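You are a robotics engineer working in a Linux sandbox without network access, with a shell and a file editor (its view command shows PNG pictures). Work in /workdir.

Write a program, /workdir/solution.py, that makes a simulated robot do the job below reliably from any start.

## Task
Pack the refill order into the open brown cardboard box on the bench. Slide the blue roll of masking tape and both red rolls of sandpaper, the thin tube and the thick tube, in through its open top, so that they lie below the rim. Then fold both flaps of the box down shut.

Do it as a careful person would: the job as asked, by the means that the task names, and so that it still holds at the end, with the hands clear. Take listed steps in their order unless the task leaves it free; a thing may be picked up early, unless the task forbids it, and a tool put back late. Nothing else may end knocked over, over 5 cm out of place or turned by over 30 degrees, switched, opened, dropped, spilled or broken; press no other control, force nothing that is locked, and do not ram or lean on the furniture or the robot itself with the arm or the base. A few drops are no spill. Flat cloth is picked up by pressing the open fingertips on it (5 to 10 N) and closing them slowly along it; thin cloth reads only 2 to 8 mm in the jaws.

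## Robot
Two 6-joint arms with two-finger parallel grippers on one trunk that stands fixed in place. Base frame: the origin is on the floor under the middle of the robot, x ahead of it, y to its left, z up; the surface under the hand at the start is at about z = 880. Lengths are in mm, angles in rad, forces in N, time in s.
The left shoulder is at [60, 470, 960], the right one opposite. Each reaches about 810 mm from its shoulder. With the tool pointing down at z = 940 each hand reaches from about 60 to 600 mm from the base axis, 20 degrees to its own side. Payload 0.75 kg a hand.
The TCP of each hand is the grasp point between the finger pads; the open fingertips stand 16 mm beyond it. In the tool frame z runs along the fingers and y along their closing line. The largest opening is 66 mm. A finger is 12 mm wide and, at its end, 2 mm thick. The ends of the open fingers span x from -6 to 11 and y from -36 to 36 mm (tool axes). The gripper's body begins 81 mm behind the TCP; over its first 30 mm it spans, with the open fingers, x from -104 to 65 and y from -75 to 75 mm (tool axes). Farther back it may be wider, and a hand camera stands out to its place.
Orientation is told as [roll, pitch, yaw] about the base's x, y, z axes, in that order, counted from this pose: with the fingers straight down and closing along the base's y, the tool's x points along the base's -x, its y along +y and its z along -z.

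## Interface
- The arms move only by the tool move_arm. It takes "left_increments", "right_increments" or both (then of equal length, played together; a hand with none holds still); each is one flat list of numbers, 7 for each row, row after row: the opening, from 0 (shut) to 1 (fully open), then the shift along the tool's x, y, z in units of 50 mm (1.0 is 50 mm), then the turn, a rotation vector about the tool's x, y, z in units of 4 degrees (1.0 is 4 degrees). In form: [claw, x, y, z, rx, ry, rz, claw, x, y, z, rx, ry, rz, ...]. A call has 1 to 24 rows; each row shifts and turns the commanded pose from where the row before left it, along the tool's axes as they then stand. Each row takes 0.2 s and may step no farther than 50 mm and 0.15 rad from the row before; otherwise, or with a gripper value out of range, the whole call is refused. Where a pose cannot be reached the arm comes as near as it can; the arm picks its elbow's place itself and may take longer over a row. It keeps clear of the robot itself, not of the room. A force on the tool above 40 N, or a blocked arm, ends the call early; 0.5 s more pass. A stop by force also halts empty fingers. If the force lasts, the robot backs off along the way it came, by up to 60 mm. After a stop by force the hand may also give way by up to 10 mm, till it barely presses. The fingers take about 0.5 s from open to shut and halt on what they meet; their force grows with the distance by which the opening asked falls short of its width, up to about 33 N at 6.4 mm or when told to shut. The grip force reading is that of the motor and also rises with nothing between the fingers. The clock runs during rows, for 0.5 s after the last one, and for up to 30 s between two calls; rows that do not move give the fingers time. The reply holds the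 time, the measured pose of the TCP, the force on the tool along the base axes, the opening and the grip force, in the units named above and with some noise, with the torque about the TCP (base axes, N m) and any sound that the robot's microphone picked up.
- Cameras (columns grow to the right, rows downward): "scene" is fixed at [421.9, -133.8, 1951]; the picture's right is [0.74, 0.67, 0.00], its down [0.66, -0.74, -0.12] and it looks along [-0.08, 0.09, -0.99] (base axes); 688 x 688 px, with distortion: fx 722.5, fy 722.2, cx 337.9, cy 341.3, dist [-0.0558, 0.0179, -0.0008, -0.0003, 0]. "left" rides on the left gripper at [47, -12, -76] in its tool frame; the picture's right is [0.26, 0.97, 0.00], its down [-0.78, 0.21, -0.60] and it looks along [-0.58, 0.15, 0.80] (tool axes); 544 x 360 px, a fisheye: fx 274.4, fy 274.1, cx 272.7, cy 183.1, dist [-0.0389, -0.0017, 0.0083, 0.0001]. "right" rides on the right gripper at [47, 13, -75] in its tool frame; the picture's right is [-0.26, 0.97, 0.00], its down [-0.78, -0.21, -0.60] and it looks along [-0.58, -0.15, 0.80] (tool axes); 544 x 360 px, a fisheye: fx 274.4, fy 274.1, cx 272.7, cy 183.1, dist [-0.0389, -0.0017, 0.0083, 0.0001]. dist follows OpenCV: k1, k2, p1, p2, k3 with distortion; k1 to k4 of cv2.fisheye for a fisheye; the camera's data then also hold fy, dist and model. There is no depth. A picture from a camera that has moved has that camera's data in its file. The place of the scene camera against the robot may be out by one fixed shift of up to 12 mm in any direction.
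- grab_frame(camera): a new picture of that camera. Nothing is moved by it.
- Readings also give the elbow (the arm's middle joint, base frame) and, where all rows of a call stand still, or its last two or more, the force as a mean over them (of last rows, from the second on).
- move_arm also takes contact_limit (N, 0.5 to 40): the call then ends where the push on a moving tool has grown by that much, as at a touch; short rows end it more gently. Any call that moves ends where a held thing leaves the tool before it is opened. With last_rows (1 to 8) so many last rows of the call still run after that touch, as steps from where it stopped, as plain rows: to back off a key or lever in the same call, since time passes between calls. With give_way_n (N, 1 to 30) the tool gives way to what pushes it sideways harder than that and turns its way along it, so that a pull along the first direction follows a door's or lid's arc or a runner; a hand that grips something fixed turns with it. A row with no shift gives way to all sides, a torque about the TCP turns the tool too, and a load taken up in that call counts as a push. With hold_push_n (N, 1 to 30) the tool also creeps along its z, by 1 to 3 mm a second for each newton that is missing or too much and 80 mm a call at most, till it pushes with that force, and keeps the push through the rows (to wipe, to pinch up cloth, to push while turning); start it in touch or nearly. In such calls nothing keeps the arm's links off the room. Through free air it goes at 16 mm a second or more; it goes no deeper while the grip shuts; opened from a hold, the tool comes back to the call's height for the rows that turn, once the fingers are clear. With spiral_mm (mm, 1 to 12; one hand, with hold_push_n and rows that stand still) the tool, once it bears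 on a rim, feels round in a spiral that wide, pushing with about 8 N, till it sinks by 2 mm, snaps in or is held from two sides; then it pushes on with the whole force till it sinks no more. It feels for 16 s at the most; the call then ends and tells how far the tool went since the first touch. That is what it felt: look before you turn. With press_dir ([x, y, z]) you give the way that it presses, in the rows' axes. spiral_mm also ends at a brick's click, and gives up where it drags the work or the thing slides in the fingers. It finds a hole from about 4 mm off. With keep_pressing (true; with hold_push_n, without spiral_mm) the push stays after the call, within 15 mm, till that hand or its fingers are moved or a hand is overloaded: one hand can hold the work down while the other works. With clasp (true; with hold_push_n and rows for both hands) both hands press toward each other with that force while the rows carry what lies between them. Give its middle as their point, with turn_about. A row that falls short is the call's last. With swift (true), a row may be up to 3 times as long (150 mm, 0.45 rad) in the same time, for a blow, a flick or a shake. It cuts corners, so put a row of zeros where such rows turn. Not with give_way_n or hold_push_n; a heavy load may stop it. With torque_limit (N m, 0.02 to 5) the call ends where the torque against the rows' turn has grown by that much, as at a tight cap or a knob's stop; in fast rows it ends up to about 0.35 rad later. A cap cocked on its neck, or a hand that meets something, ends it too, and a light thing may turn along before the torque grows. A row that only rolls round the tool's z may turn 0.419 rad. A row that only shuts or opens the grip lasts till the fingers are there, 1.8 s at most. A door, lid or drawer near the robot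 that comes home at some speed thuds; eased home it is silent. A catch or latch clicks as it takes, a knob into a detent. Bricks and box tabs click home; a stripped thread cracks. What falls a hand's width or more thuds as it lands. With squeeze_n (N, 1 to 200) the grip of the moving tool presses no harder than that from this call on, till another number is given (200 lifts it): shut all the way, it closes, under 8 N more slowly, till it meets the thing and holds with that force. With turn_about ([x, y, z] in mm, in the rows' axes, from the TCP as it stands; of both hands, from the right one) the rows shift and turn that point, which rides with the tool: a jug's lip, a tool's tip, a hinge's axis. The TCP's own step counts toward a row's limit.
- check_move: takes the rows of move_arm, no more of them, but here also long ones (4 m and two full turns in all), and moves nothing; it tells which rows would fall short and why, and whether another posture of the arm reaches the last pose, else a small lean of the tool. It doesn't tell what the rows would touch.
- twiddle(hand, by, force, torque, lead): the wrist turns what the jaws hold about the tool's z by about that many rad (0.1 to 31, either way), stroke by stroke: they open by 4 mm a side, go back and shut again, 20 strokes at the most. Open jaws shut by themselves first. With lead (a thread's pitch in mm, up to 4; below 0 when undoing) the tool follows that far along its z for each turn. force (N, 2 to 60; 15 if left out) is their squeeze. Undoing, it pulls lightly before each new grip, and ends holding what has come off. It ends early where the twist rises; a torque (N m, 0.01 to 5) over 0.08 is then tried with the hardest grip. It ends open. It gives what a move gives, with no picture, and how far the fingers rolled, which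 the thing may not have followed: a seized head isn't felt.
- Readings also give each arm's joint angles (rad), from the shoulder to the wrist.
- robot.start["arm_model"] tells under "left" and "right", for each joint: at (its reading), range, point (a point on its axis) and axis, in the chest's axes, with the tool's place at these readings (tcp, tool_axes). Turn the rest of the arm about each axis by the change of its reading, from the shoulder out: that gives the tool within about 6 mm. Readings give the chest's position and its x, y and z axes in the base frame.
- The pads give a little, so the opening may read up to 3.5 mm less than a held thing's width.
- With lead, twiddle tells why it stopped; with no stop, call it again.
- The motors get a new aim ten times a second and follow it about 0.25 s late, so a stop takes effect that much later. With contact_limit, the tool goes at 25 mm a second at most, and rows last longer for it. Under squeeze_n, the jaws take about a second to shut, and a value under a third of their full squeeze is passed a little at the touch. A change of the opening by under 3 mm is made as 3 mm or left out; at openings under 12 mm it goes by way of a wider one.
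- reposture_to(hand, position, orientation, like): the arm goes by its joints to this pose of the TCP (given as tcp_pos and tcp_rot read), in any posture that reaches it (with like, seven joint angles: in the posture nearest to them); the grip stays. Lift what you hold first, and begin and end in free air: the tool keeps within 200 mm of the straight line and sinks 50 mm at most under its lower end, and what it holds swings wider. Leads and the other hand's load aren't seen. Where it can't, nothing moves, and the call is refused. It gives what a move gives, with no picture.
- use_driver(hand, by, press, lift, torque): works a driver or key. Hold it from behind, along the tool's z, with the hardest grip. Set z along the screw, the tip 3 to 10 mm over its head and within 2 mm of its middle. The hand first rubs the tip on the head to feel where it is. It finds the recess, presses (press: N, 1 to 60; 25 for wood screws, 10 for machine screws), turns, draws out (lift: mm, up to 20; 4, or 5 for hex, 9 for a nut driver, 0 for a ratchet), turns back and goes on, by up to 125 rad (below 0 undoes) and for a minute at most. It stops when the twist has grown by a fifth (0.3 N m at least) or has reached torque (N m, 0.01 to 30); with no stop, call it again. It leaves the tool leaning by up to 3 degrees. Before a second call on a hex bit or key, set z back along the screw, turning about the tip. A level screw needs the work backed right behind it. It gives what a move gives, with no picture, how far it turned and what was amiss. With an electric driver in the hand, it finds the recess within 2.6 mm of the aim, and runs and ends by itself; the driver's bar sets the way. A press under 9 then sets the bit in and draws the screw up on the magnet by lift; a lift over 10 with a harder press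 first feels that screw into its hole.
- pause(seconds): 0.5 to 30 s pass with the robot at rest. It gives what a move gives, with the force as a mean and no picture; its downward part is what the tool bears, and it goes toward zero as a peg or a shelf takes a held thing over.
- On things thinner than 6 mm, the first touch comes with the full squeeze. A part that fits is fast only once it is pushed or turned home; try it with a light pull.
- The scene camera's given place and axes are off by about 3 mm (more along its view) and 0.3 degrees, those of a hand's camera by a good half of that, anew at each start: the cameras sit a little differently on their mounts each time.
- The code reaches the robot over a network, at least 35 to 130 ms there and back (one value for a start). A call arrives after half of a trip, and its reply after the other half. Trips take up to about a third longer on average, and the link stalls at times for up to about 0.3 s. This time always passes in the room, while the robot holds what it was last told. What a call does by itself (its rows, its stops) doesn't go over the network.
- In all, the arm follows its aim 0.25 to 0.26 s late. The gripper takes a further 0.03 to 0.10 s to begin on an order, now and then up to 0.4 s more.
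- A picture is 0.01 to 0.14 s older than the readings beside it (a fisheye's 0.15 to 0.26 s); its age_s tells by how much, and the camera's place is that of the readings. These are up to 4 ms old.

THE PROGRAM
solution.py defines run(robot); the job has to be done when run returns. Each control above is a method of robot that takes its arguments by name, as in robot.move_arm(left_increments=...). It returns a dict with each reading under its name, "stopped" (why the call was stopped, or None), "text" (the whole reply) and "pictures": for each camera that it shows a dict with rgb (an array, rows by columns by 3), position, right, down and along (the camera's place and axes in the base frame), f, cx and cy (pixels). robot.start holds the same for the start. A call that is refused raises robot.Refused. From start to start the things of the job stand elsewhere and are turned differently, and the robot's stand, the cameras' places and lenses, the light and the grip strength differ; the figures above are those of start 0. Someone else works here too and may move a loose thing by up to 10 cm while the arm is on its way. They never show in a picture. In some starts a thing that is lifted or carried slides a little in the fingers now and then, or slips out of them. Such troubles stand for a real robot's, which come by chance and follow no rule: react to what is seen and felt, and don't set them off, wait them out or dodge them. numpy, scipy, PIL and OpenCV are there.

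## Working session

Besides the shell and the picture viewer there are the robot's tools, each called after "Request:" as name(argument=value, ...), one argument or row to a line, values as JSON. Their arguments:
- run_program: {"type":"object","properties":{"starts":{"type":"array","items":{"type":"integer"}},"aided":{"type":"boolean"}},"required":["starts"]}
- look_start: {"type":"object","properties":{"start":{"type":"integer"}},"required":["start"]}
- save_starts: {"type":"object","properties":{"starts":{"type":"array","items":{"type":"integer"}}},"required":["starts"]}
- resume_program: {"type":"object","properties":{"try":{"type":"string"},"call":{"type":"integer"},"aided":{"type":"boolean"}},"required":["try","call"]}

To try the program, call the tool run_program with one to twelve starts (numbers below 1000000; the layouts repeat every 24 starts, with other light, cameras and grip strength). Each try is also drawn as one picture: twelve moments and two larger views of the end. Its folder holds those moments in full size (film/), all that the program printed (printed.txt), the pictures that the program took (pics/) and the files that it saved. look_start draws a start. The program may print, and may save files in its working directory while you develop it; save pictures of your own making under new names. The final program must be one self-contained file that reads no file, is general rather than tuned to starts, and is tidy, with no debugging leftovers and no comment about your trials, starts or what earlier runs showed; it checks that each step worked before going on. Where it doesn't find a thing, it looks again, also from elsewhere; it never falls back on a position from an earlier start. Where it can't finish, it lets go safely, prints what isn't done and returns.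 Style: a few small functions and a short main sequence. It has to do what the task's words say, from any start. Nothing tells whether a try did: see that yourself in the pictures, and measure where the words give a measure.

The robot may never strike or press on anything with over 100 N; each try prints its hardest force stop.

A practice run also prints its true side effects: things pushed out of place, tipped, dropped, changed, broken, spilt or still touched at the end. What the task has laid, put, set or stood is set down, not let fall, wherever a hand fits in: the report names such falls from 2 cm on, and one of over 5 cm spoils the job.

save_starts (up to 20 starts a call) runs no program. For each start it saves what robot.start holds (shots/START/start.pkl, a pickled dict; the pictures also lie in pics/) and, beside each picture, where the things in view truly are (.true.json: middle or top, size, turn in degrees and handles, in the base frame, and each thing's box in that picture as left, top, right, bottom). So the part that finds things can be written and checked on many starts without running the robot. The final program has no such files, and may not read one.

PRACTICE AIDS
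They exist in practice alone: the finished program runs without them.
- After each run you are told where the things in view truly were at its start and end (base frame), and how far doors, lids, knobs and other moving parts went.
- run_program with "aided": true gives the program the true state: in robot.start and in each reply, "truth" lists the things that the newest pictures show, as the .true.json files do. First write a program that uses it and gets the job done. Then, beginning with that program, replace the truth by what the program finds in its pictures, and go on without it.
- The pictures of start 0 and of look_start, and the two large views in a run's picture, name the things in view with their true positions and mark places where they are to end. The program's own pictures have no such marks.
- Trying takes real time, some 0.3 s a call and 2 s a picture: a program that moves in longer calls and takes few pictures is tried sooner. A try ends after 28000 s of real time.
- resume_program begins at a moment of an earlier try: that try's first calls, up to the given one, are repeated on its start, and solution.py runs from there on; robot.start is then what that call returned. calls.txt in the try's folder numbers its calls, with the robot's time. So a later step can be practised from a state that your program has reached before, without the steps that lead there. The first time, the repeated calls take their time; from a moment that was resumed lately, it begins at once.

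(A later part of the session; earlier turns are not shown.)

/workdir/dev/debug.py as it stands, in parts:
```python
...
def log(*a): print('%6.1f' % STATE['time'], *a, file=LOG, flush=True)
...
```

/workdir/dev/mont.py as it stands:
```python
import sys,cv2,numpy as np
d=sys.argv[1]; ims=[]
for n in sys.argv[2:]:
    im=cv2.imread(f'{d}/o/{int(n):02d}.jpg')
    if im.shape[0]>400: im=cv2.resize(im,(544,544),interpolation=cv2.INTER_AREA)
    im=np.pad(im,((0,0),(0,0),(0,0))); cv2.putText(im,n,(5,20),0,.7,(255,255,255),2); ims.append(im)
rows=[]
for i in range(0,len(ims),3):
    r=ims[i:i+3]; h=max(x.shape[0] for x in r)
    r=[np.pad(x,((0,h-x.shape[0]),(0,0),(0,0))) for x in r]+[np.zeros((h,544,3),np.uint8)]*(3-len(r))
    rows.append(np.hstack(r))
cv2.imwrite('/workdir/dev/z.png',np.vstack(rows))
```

```bash
cd /workdir/runs/; cat > /workdir/dev/lg.sh <<'EOF'
#!/bin/bash
# short log
grep -v "  go [lr]\|  cal \|== survey\|  grip" /workdir/runs/$1/log.txt | cut -c1-${2:-190}
EOF
chmod +x /workdir/dev/lg.sh; /workdir/dev/lg.sh 009_start0 | sed -n '8,110p' | grep -v "^ *File\|^  *~\|^    [a-z]"
```

```text
  46.9   flaps [115.   87.5] -> [115.   87.5] 5 1.7s
  46.9   found roll  [425.7 242.  892.5] axis [  0.   0. 100.] [0.97, 0.93, 0.28, 0.41, 0.41] 13.5s
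  46.9   found thin  [ 443.2 -260.6  893. ] axis [ -1. 100.   0.] [0.91, 0.68, 0.68, 0.92, 0.31] 13.5s
  46.9   found thick [ 557.2 -243.3  937.5] axis [  0.   0. 100.] [0.78, 0.3, 0.79, 0.59, 0.26] 13.5s
  46.9 == pack the roll of masking tape
  46.9   plan roll  l 1.93 at [31.5 61.6] [-187.5  -17.4   -8.7] -25.0 walls [19. 11.  7.] things 98 strain 0.00 pickcost 0.14 6.4s
  46.9 == pick left the roll of masking tape 
  76.2   refit pic 6 roll  [427.8 247.6 892.5] axis [  0.   0. 100.] by [2.  5.6 0. ] [ 0.  0. -0.] matched 0.43 of 0.74 OK
  79.3   refit pic 7 roll  [426.7 247.3 892.5] axis [  0.   0. 100.] by [-1.1 -0.3  0. ] [ 0.  0. -0.] matched 0.41 of 0.75 OK
  88.6   plan roll  l 1.88 at [32.3 62.3] [-188.4  -15.   -10. ] -29.0 walls [18.  8.  7.] things 95 strain 0.00 pickcost 0.00 2.1s
  96.5   TRUE masking tape ([491.0, 80.0, 1087.0], -98.0, 17)
  96.5   refit pic 8 roll  [ 491.7   74.6 1091.2] axis [-20.  15.  97.] by [ 7.9  1.4 -3.2] [-1.8 -2.7  0.8] matched 0.46 of 0.60 OK
  96.5   plan roll  l 2.21 at [34.  59.9] [-183.9  -18.3   -9.3] -14.0 walls [18.  6.  4.] things 88 strain 0.00 pickcost 0.00 2.0s
  96.5   box pic 9 [474.5  10.8 880. ] 0.6 [115.   87.5] 0.64 1.3s
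  96.5 == set_down left 
 122.8   TRUE masking tape ([506.0, 80.0, 896.0], -90.0, 0)
 122.8   box pic 10 [474.5  10.8 880. ] 0.6 [115.   87.5] 0.65 1.2s
 158.5   flaps [115.   87.5] -> [115.   87.5] 5 1.9s
 158.5   found roll  [509.3  74.1 892.5] axis [  0.   0. 100.] [0.85, 0.67, 0.61, 0.73, 0.76] 14.7s
 158.5   found thin  [ 445.1 -256.   893. ] axis [ -1. 100.   0.] [0.91, 0.69, 0.6, 0.9, 0.38] 14.7s
 158.5   found thick [ 559.9 -244.3  937.5] axis [  0.   0. 100.] [0.78, 0.77, 0.81, 0.45, 0.35] 14.7s
 158.5 == pack the thin sandpaper tube
 158.5   plan thin  r 0.93 at [ 33.4 -50.9] [127.1 -14.    6.8] 31.0 walls [38. 17. 17.] things 11 strain 0.00 pickcost 0.17 5.0s
 158.5 == pick right the thin sandpaper tube 
 187.5   refit pic 15 thin  [ 439.2 -254.3  893. ] axis [   1. -100.   -0.] by [-5.9  1.7  0. ] [ 0.  -0.  -0.3] matched 0.62 of 0.71 OK
 190.7   refit pic 16 thin  [ 439.2 -254.2  893. ] axis [   1. -100.   -0.] by [-0.   0.1  0. ] [0.  0.  0.2] matched 0.57 of 0.65 OK
 200.8   plan thin  r 0.77 at [ 32.1 -49.7] [127.1 -13.7   7.1] 31.0 walls [39. 17. 19.] things 11 strain 0.00 pickcost 0.00 1.0s
 216.3   TRUE thin ([492.0, -36.0, 1094.0], -145.0, 88)
 216.3   refit pic 17 thin  [ 495.3  -42.3 1095. ] axis [-60.  80.   3.] by [-5.5 -0.7  5.1] [-0.5  1.3  0.7] matched 0.52 of 0.68 OK
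 216.3   plan thin  r 0.84 at [ 26.2 -44.2] [126.2 -12.7  -4.5] 23.0 walls [38. 16. 25.] things 8 strain 0.00 pickcost 0.00 1.0s
 216.3   box pic 18 [474.5  10.8 880. ] 0.6 [115.   87.5] 0.60 1.1s
 216.3 == set_down right 
 243.5   TRUE thin ([499.0, -27.0, 897.0], -143.0, 90)
 243.5   box pic 19 [474.5  10.8 880. ] 0.6 [115.   87.5] 0.63 1.1s
 278.4   flaps [115.   87.5] -> [115.   87.5] 5 1.9s
 278.4   found roll  [509.2  73.2 892.5] axis [  0.   0. 100.] [0.83, 0.68, 0.56, 0.69, 0.69] 14.7s
 278.4   found thin  [502.9 -36.5 893. ] axis [-60.  80.   0.] [0.93, 0.78, 0.86, 0.86, 0.87] 14.7s
 278.4   found thick [ 558.1 -243.3  937.5] axis [  0.   0. 100.] [0.78, 0.73, 0.82, 0.57, 0.47] 14.7s
 278.4 == pack the thick sandpaper tube
 278.4   plan thick r 0.55 at [-39.3 -36.8] [-79.9 -10.4 -10.6] 30.0 walls [18. 14. 23.] things 11 strain 0.00 pickcost 0.25 2.5s
 278.4 == pick right the thick sandpaper tube 
 309.0   refit pic 24 thick [ 558.9 -235.1  937.5] axis [  0.   0. 100.] by [0.8 8.2 0. ] [ 0.  0. -0.] matched 0.53 of 0.70 OK
 312.4   refit pic 25 thick [ 554.  -236.3  937.5] axis [  0.   0. 100.] by [-4.9 -1.3  0. ] [ 0.  0. -0.] matched 0.34 of 0.55 OK
 322.2   plan thick r 0.35 at [-36.8 -36.3] [-78.9 -10.2 -19. ] 37.0 walls [17. 14. 24.] things 8 strain 0.00 pickcost 0.00 0.6s
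 334.0   TRUE thick ([422.0, -25.0, 1099.0], 153.0, 98)
 334.0   refit pic 26 thick [ 424.5  -36.5 1099.7] axis [ 22. -96. -17.] by [ 2.5 -3.8 -6.6] [-0.6  0.9  0.3] matched 0.39 of 0.62 OK
 334.0   plan thick r 0.58 at [-38.8 -37.2] [-81.7 -10.5 -44.5] 32.0 walls [17. 10. 22.] things 9 strain 0.00 pickcost 0.00 0.5s
 334.0   box pic 27 [474.5  10.8 880. ] 0.6 [115.   87.5] 0.60 1.0s
 334.0 == set_down right 
 355.4   TRUE thin ([501.0, -27.0, 897.0], -143.0, 90)
 355.4   TRUE thick ([436.0, -16.0, 904.0], -172.0, 90)
 355.4   TRUE masking tape ([511.0, 83.0, 896.0], -89.0, 0)
 355.4   box pic 28 [474.5  10.8 880. ] 0.6 [115.   87.5] 0.63 1.3s
 362.8   TRUE packing box ([476.0, 22.0, 930.0], -89.0, 0)
 391.3   flaps [110.  90.] -> [110.  90.] 5 2.1s
 391.3   found roll  [515.3  76.3 892.5] axis [  0.   0. 100.] [0.82, 0.59, 0.59, 0.7, 0.71] 15.2s
 391.3   found thin  [502.5 -39.  893. ] axis [-60.  80.   0.] [0.82, 0.69, 0.78, 0.83, 0.81] 15.2s
 391.3   found thick [439.2 -23.8 900. ] axis [-13.  99.   0.] [0.66, 0.64, 0.45, 0.58, 0.54] 15.2s
 391.3 == fold 0
 391.3   foldplan l 0.15 [60.4 37.5] [-0.9 -1.8 42.2  4.5]
 391.3   foldplan r 0.16 [-82.9  35.1] [11.3  7.6 43.   7. ]
 418.5   box pic 33 [474.5  10.8 880. ] 0.6 [110.  90.] 0.57 1.1s
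 428.3   text move_arm heard: thud
 438.5   TRUE packing box front flap -0.0
 438.5   box pic 34 [474.5  10.8 880. ] 0.6 [110.  90.] 0.40 1.3s
 473.2   flaps [ 5. 90.] -> [ 5. 90.] 5 2.0s
 473.2 == fold 0
 473.2   foldplan l 0.09 [60. 30.] [-51.7   0.8   0.    3.9]
 473.2   foldplan r 0.11 [-85.5  30.1] [48.2 -0.4 17.6  6.2]
 484.2   box pic 39 [474.5  10.8 880. ] 0.6 [ 5. 90.] 0.58 0.9s
 487.9 Traceback (most recent call last):
IndexError: index -1 is out of bounds for axis 0 with size 0

 487.9 cpu 133.121726694
```

View /workdir/runs/009_start1/film.png

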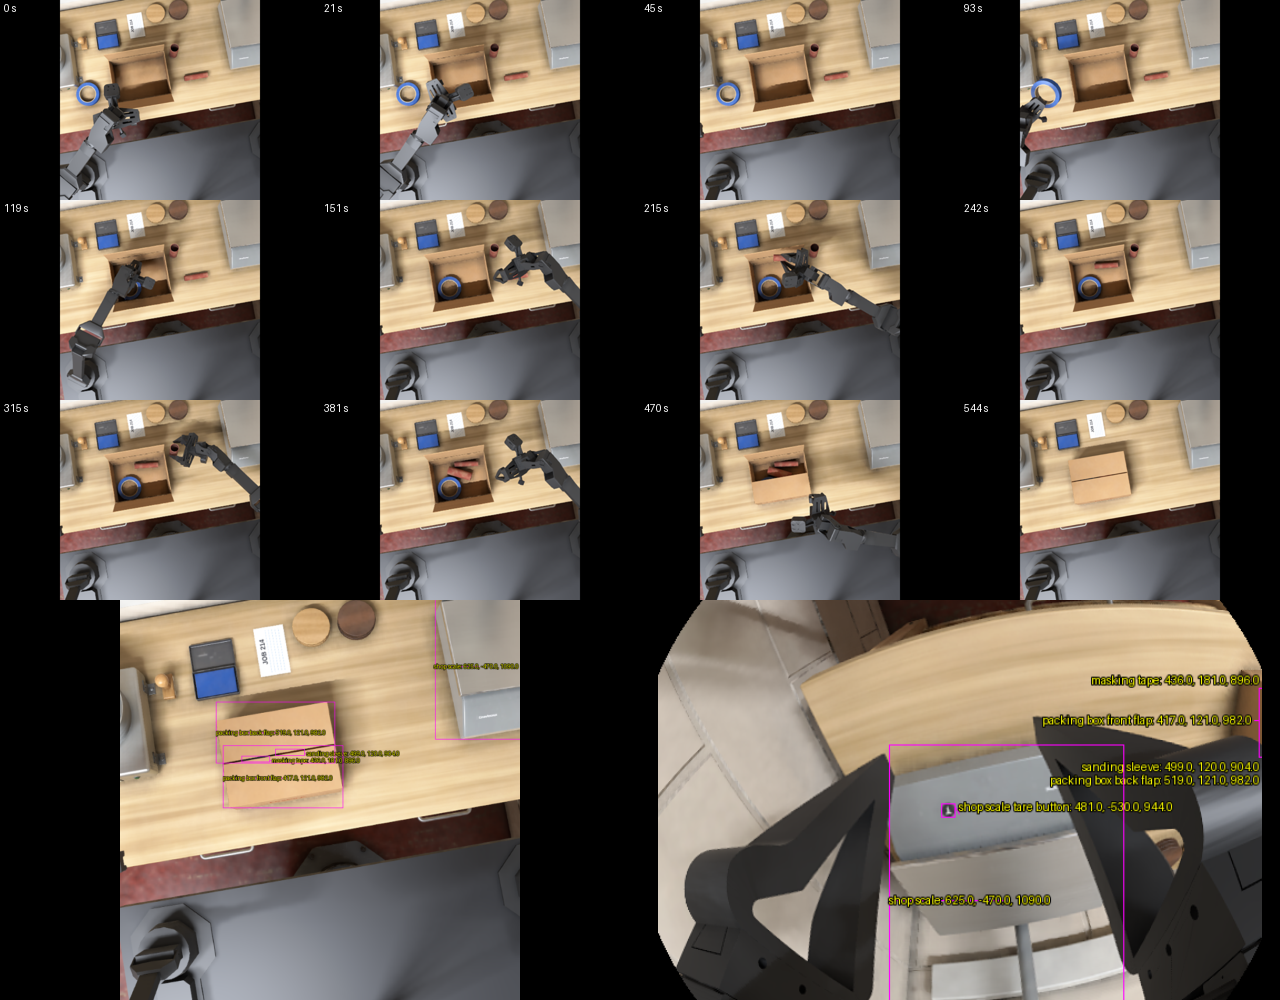

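```bash
cd /workdir/runs/009_start0; awk '$1>=312 && $1<=356' log.txt | cut -c1-200; awk '$1>=418 && $1<=438' log.txt | cut -c1-200; python /workdir/dev/mont.py . 6 7 8 24 25 26 17 27 28
```

```text
 312.4   refit pic 25 thick [ 554.  -236.3  937.5] axis [  0.   0. 100.] by [-4.9 -1.3  0. ] [ 0.  0. -0.] matched 0.34 of 0.55 OK
 314.6   go r [ 554. -238.  984.] err [ 0.2 -1.1  0.3] dq [-0.  -0.   0.1  0.1  0.3 -0.1] lag [ 0.2  0.1  0.9  0.5  0.3 -0.1] F [-11.2, -4.9, 2.2] gap 65.5
 315.4   go r [ 555. -238.  975.] err [ 0.8 -1.1 -0.4] dq [-0.2  0.1 -0.  -0.2  0.2 -0.1] lag [ 0.1  0.3  0.8  0.3  0.2 -0.1] F [-11.7, -5.2, 3.3] gap 65.5
 316.2   go r [ 555. -238.  972.] err [ 0.9 -1.2  2.7] dq [-0.2 -0.2 -0.  -0.2  0.2 -0. ] lag [0.1 0.1 0.8 0.3 0.2 0.1] F [-7.8, -2.7, 3.5] gap 65.5
 317.0   go r [ 555. -237.  968.] err [ 0.7 -0.8  0.9] dq [-0.2  0.1 -0.  -0.2  0.2 -0. ] lag [0.1 0.2 0.8 0.3 0.2 0.1] F [-7.0, -3.6, 5.1] gap 65.5
 320.2   grip r 0 34.0 11.7
 322.2   go r [ 554. -242. 1012.] err [  0.7  -0.5 -10.3] dq [ 0.1  1.1  0.   0.7  0.2 -0.5] lag [ 0.   2.5  0.4  0.4 -0.1 -0.2] F [5.7, 1.5, -7.0] gap 34.0
 322.2   plan thick r 0.35 at [-36.8 -36.3] [-78.9 -10.2 -19. ] 37.0 walls [17. 14. 24.] things 8 strain 0.00 pickcost 0.00 0.6s
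 332.9   go r [ 432.  -65. 1086.] err [ 0.7 -0.5 -2.3] dq [-0.1 -0.1  0.8  0.1 -0.4 -0.5] lag [ 0.3  0.1  1.8 -0.2 -0.8 -0.4] F [-20.7, -17.8, -13.2] gap 34.0
 334.0   TRUE thick ([422.0, -25.0, 1099.0], 153.0, 98)
 334.0   refit pic 26 thick [ 424.5  -36.5 1099.7] axis [ 22. -96. -17.] by [ 2.5 -3.8 -6.6] [-0.6  0.9  0.3] matched 0.39 of 0.62 OK
 334.0   cal r pic 26 share 0.51 [ 1.2  0.4 -0.5 -4.9 -1.7 -0.6] [-8.3 -4.6 -1.6] left over [-0.   0.5 -1.4]
 334.0   plan thick r 0.58 at [-38.8 -37.2] [-81.7 -10.5 -44.5] 32.0 walls [17. 10. 22.] things 9 strain 0.00 pickcost 0.00 0.5s
 334.0   box pic 27 [474.5  10.8 880. ] 0.6 [115.   87.5] 0.60 1.0s
 334.0 == set_down right 
 338.0   go r [ 438.  -59. 1031.] err [-0.1  0.2 -5.2] dq [-0.  -0.6  2.2 -0.  -1.5  0.1] lag [ 0.2 -0.6  2.3 -0.3 -1.2 -0.3] F [2.6, 1.7, 7.0] gap 34.0
 339.6   go r [441. -56. 996.] err [ 0.5  0.7 -6.2] dq [-0.   0.5  0.2  0.3 -0.3  0.3] lag [ 0.2 -0.   1.8 -0.1 -1.  -0.1] F [-17.3, -12.4, -5.4] gap 34.0
 341.0   go r [441. -56. 966.] err [-0.5 -0.1  4.1] dq [-0.  -0.5  0.2  0.2 -0.   0.3] lag [ 0.2 -0.6  1.9 -0.1 -0.8 -0.1] F [1.6, 1.6, 5.2] gap 34.0
 342.6   go r [440. -57. 925.] err [-0.8 -0.2 -2.7] dq [-0.   0.   0.3  0.1 -0.   0.1] lag [ 0.2 -0.5  2.  -0.2 -0.8 -0.3] F [2.0, 3.5, 5.9] gap 34.0
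 344.1   go r [441. -57. 905.] err [ 0.3  0.5 -2.4] dq [-0.   0.3 -0.1  0.1 -0.2  0.1] lag [ 0.2 -0.2  1.7 -0.2 -0.9 -0.3] F [3.6, 3.9, 5.6] gap 34.0
 344.9   go r [441. -57. 904.] err [1.2 1.1 4.4] dq [-0.   0.8 -2.3  0.1  1.3  0.3] lag [ 0.2  0.5 -0.6 -0.2  0.6 -0.1] F [-23.6, -19.1, 0.4] gap 34.0
 345.9   grip r 52.0 51.1 0.0
 348.9   go r [ 440.  -59. 1019.] err [  1.9  -2.2 -11.8] dq [-0.3  0.1  2.1 -0.1 -1.1 -0.4] lag [-0.   2.2  2.1 -0.1 -0.9 -0.5] F [9.4, 9.1, -1.7] gap 51.8
 348.9 == survey
 349.9   go l [ 290.  472. 1152.] err [-0.9 -0.4 -2.7] dq [ 0.  -0.2  0.6 -0.1 -0.3 -0.1] lag [ 0.2  0.   0.8  0.1 -0.2  0. ] F [-9.6, 1.9, -12.1] gap 29.6
 355.4   go r [ 279. -476. 1160.] err [-4.7 -0.9  6.9] dq [ 0.1 -1.1 -0.5 -0.3  0.6  0.9] lag [ 0.3  1.2  0.2  0.1 -0.5  0.5] F [10.4, 1.3, 7.6] gap 51.8
 355.4   TRUE thin ([501.0, -27.0, 897.0], -143.0, 90)
 355.4   TRUE thick ([436.0, -16.0, 904.0], -172.0, 90)
 355.4   TRUE masking tape ([511.0, 83.0, 896.0], -89.0, 0)
 355.4   box pic 28 [474.5  10.8 880. ] 0.6 [115.   87.5] 0.63 1.3s
 418.5   go l [ 295.   89. 1117.] err [-1.8  0.6  2.3] dq [-0.1 -0.5  0.3 -0.1 -0.2  0.3] lag [ 0.1  0.   0.6 -0.5  0.3  0.1] F [-3.1, 9.8, -2.7] gap 0.0
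 418.5   box pic 33 [474.5  10.8 880. ] 0.6 [110.  90.] 0.57 1.1s
 422.1   go l [ 301.   67. 1043.] err [-1.4 -2.8 -1.2] dq [-0.2  0.2 -0.  -0.  -0.4  0.4] lag [ 0.   0.2  0.3 -0.4  0.   0.2] F [-4.3, 12.1, -2.9] gap 0.0
 426.3   go l [ 436.   73. 1020.] err [ 3.3  2.5 -2.7] dq [ 0.6  0.1  0.4 -0.4 -0.5 -0.2] lag [-0.2  0.3  1.  -0.1 -0.3 -0.2] F [-18.5, 20.0, -9.4] gap 0.0
 428.3   text move_arm heard: thud
 428.3   go l [ 440.   72. 1002.] err [0.4 0.8 6.7] dq [ 0.1 -0.8  0.3  0.  -0.1 -0.1] lag [-0.1 -0.5  1.2 -0.  -0.4  0.2] F [-21.2, 20.9, -3.9] gap 0.0
 429.8   go l [ 440.   72. 1002.] err [0.5 0.8 6.6] dq [ 0.1 -0.5 -0.2 -0.1  0.3 -0.1] lag [-0.1 -0.9  0.7 -0.2  0.   0.1] F [-20.6, 20.2, -0.9] gap 0.0
 432.2   go l [ 437.   78. 1056.] err [  3.   -0.3 -11.7] dq [ 0.2  1.7 -0.8 -0.1  0.6  0.1] lag [ 0.1  3.3 -0.1 -0.2  0.6  0.2] F [-0.2, 1.3, -9.4] gap 0.0
 432.2 == survey
 437.4   go l [ 286.  471. 1156.] err [-5.4  0.9  1.4] dq [ 0.3 -1.1  0.5  0.1  0.3  0.2] lag [ 0.2  1.2 -0.2  0.  -0.1  0.4] F [10.6, -0.7, 8.8] gap 0.0
```

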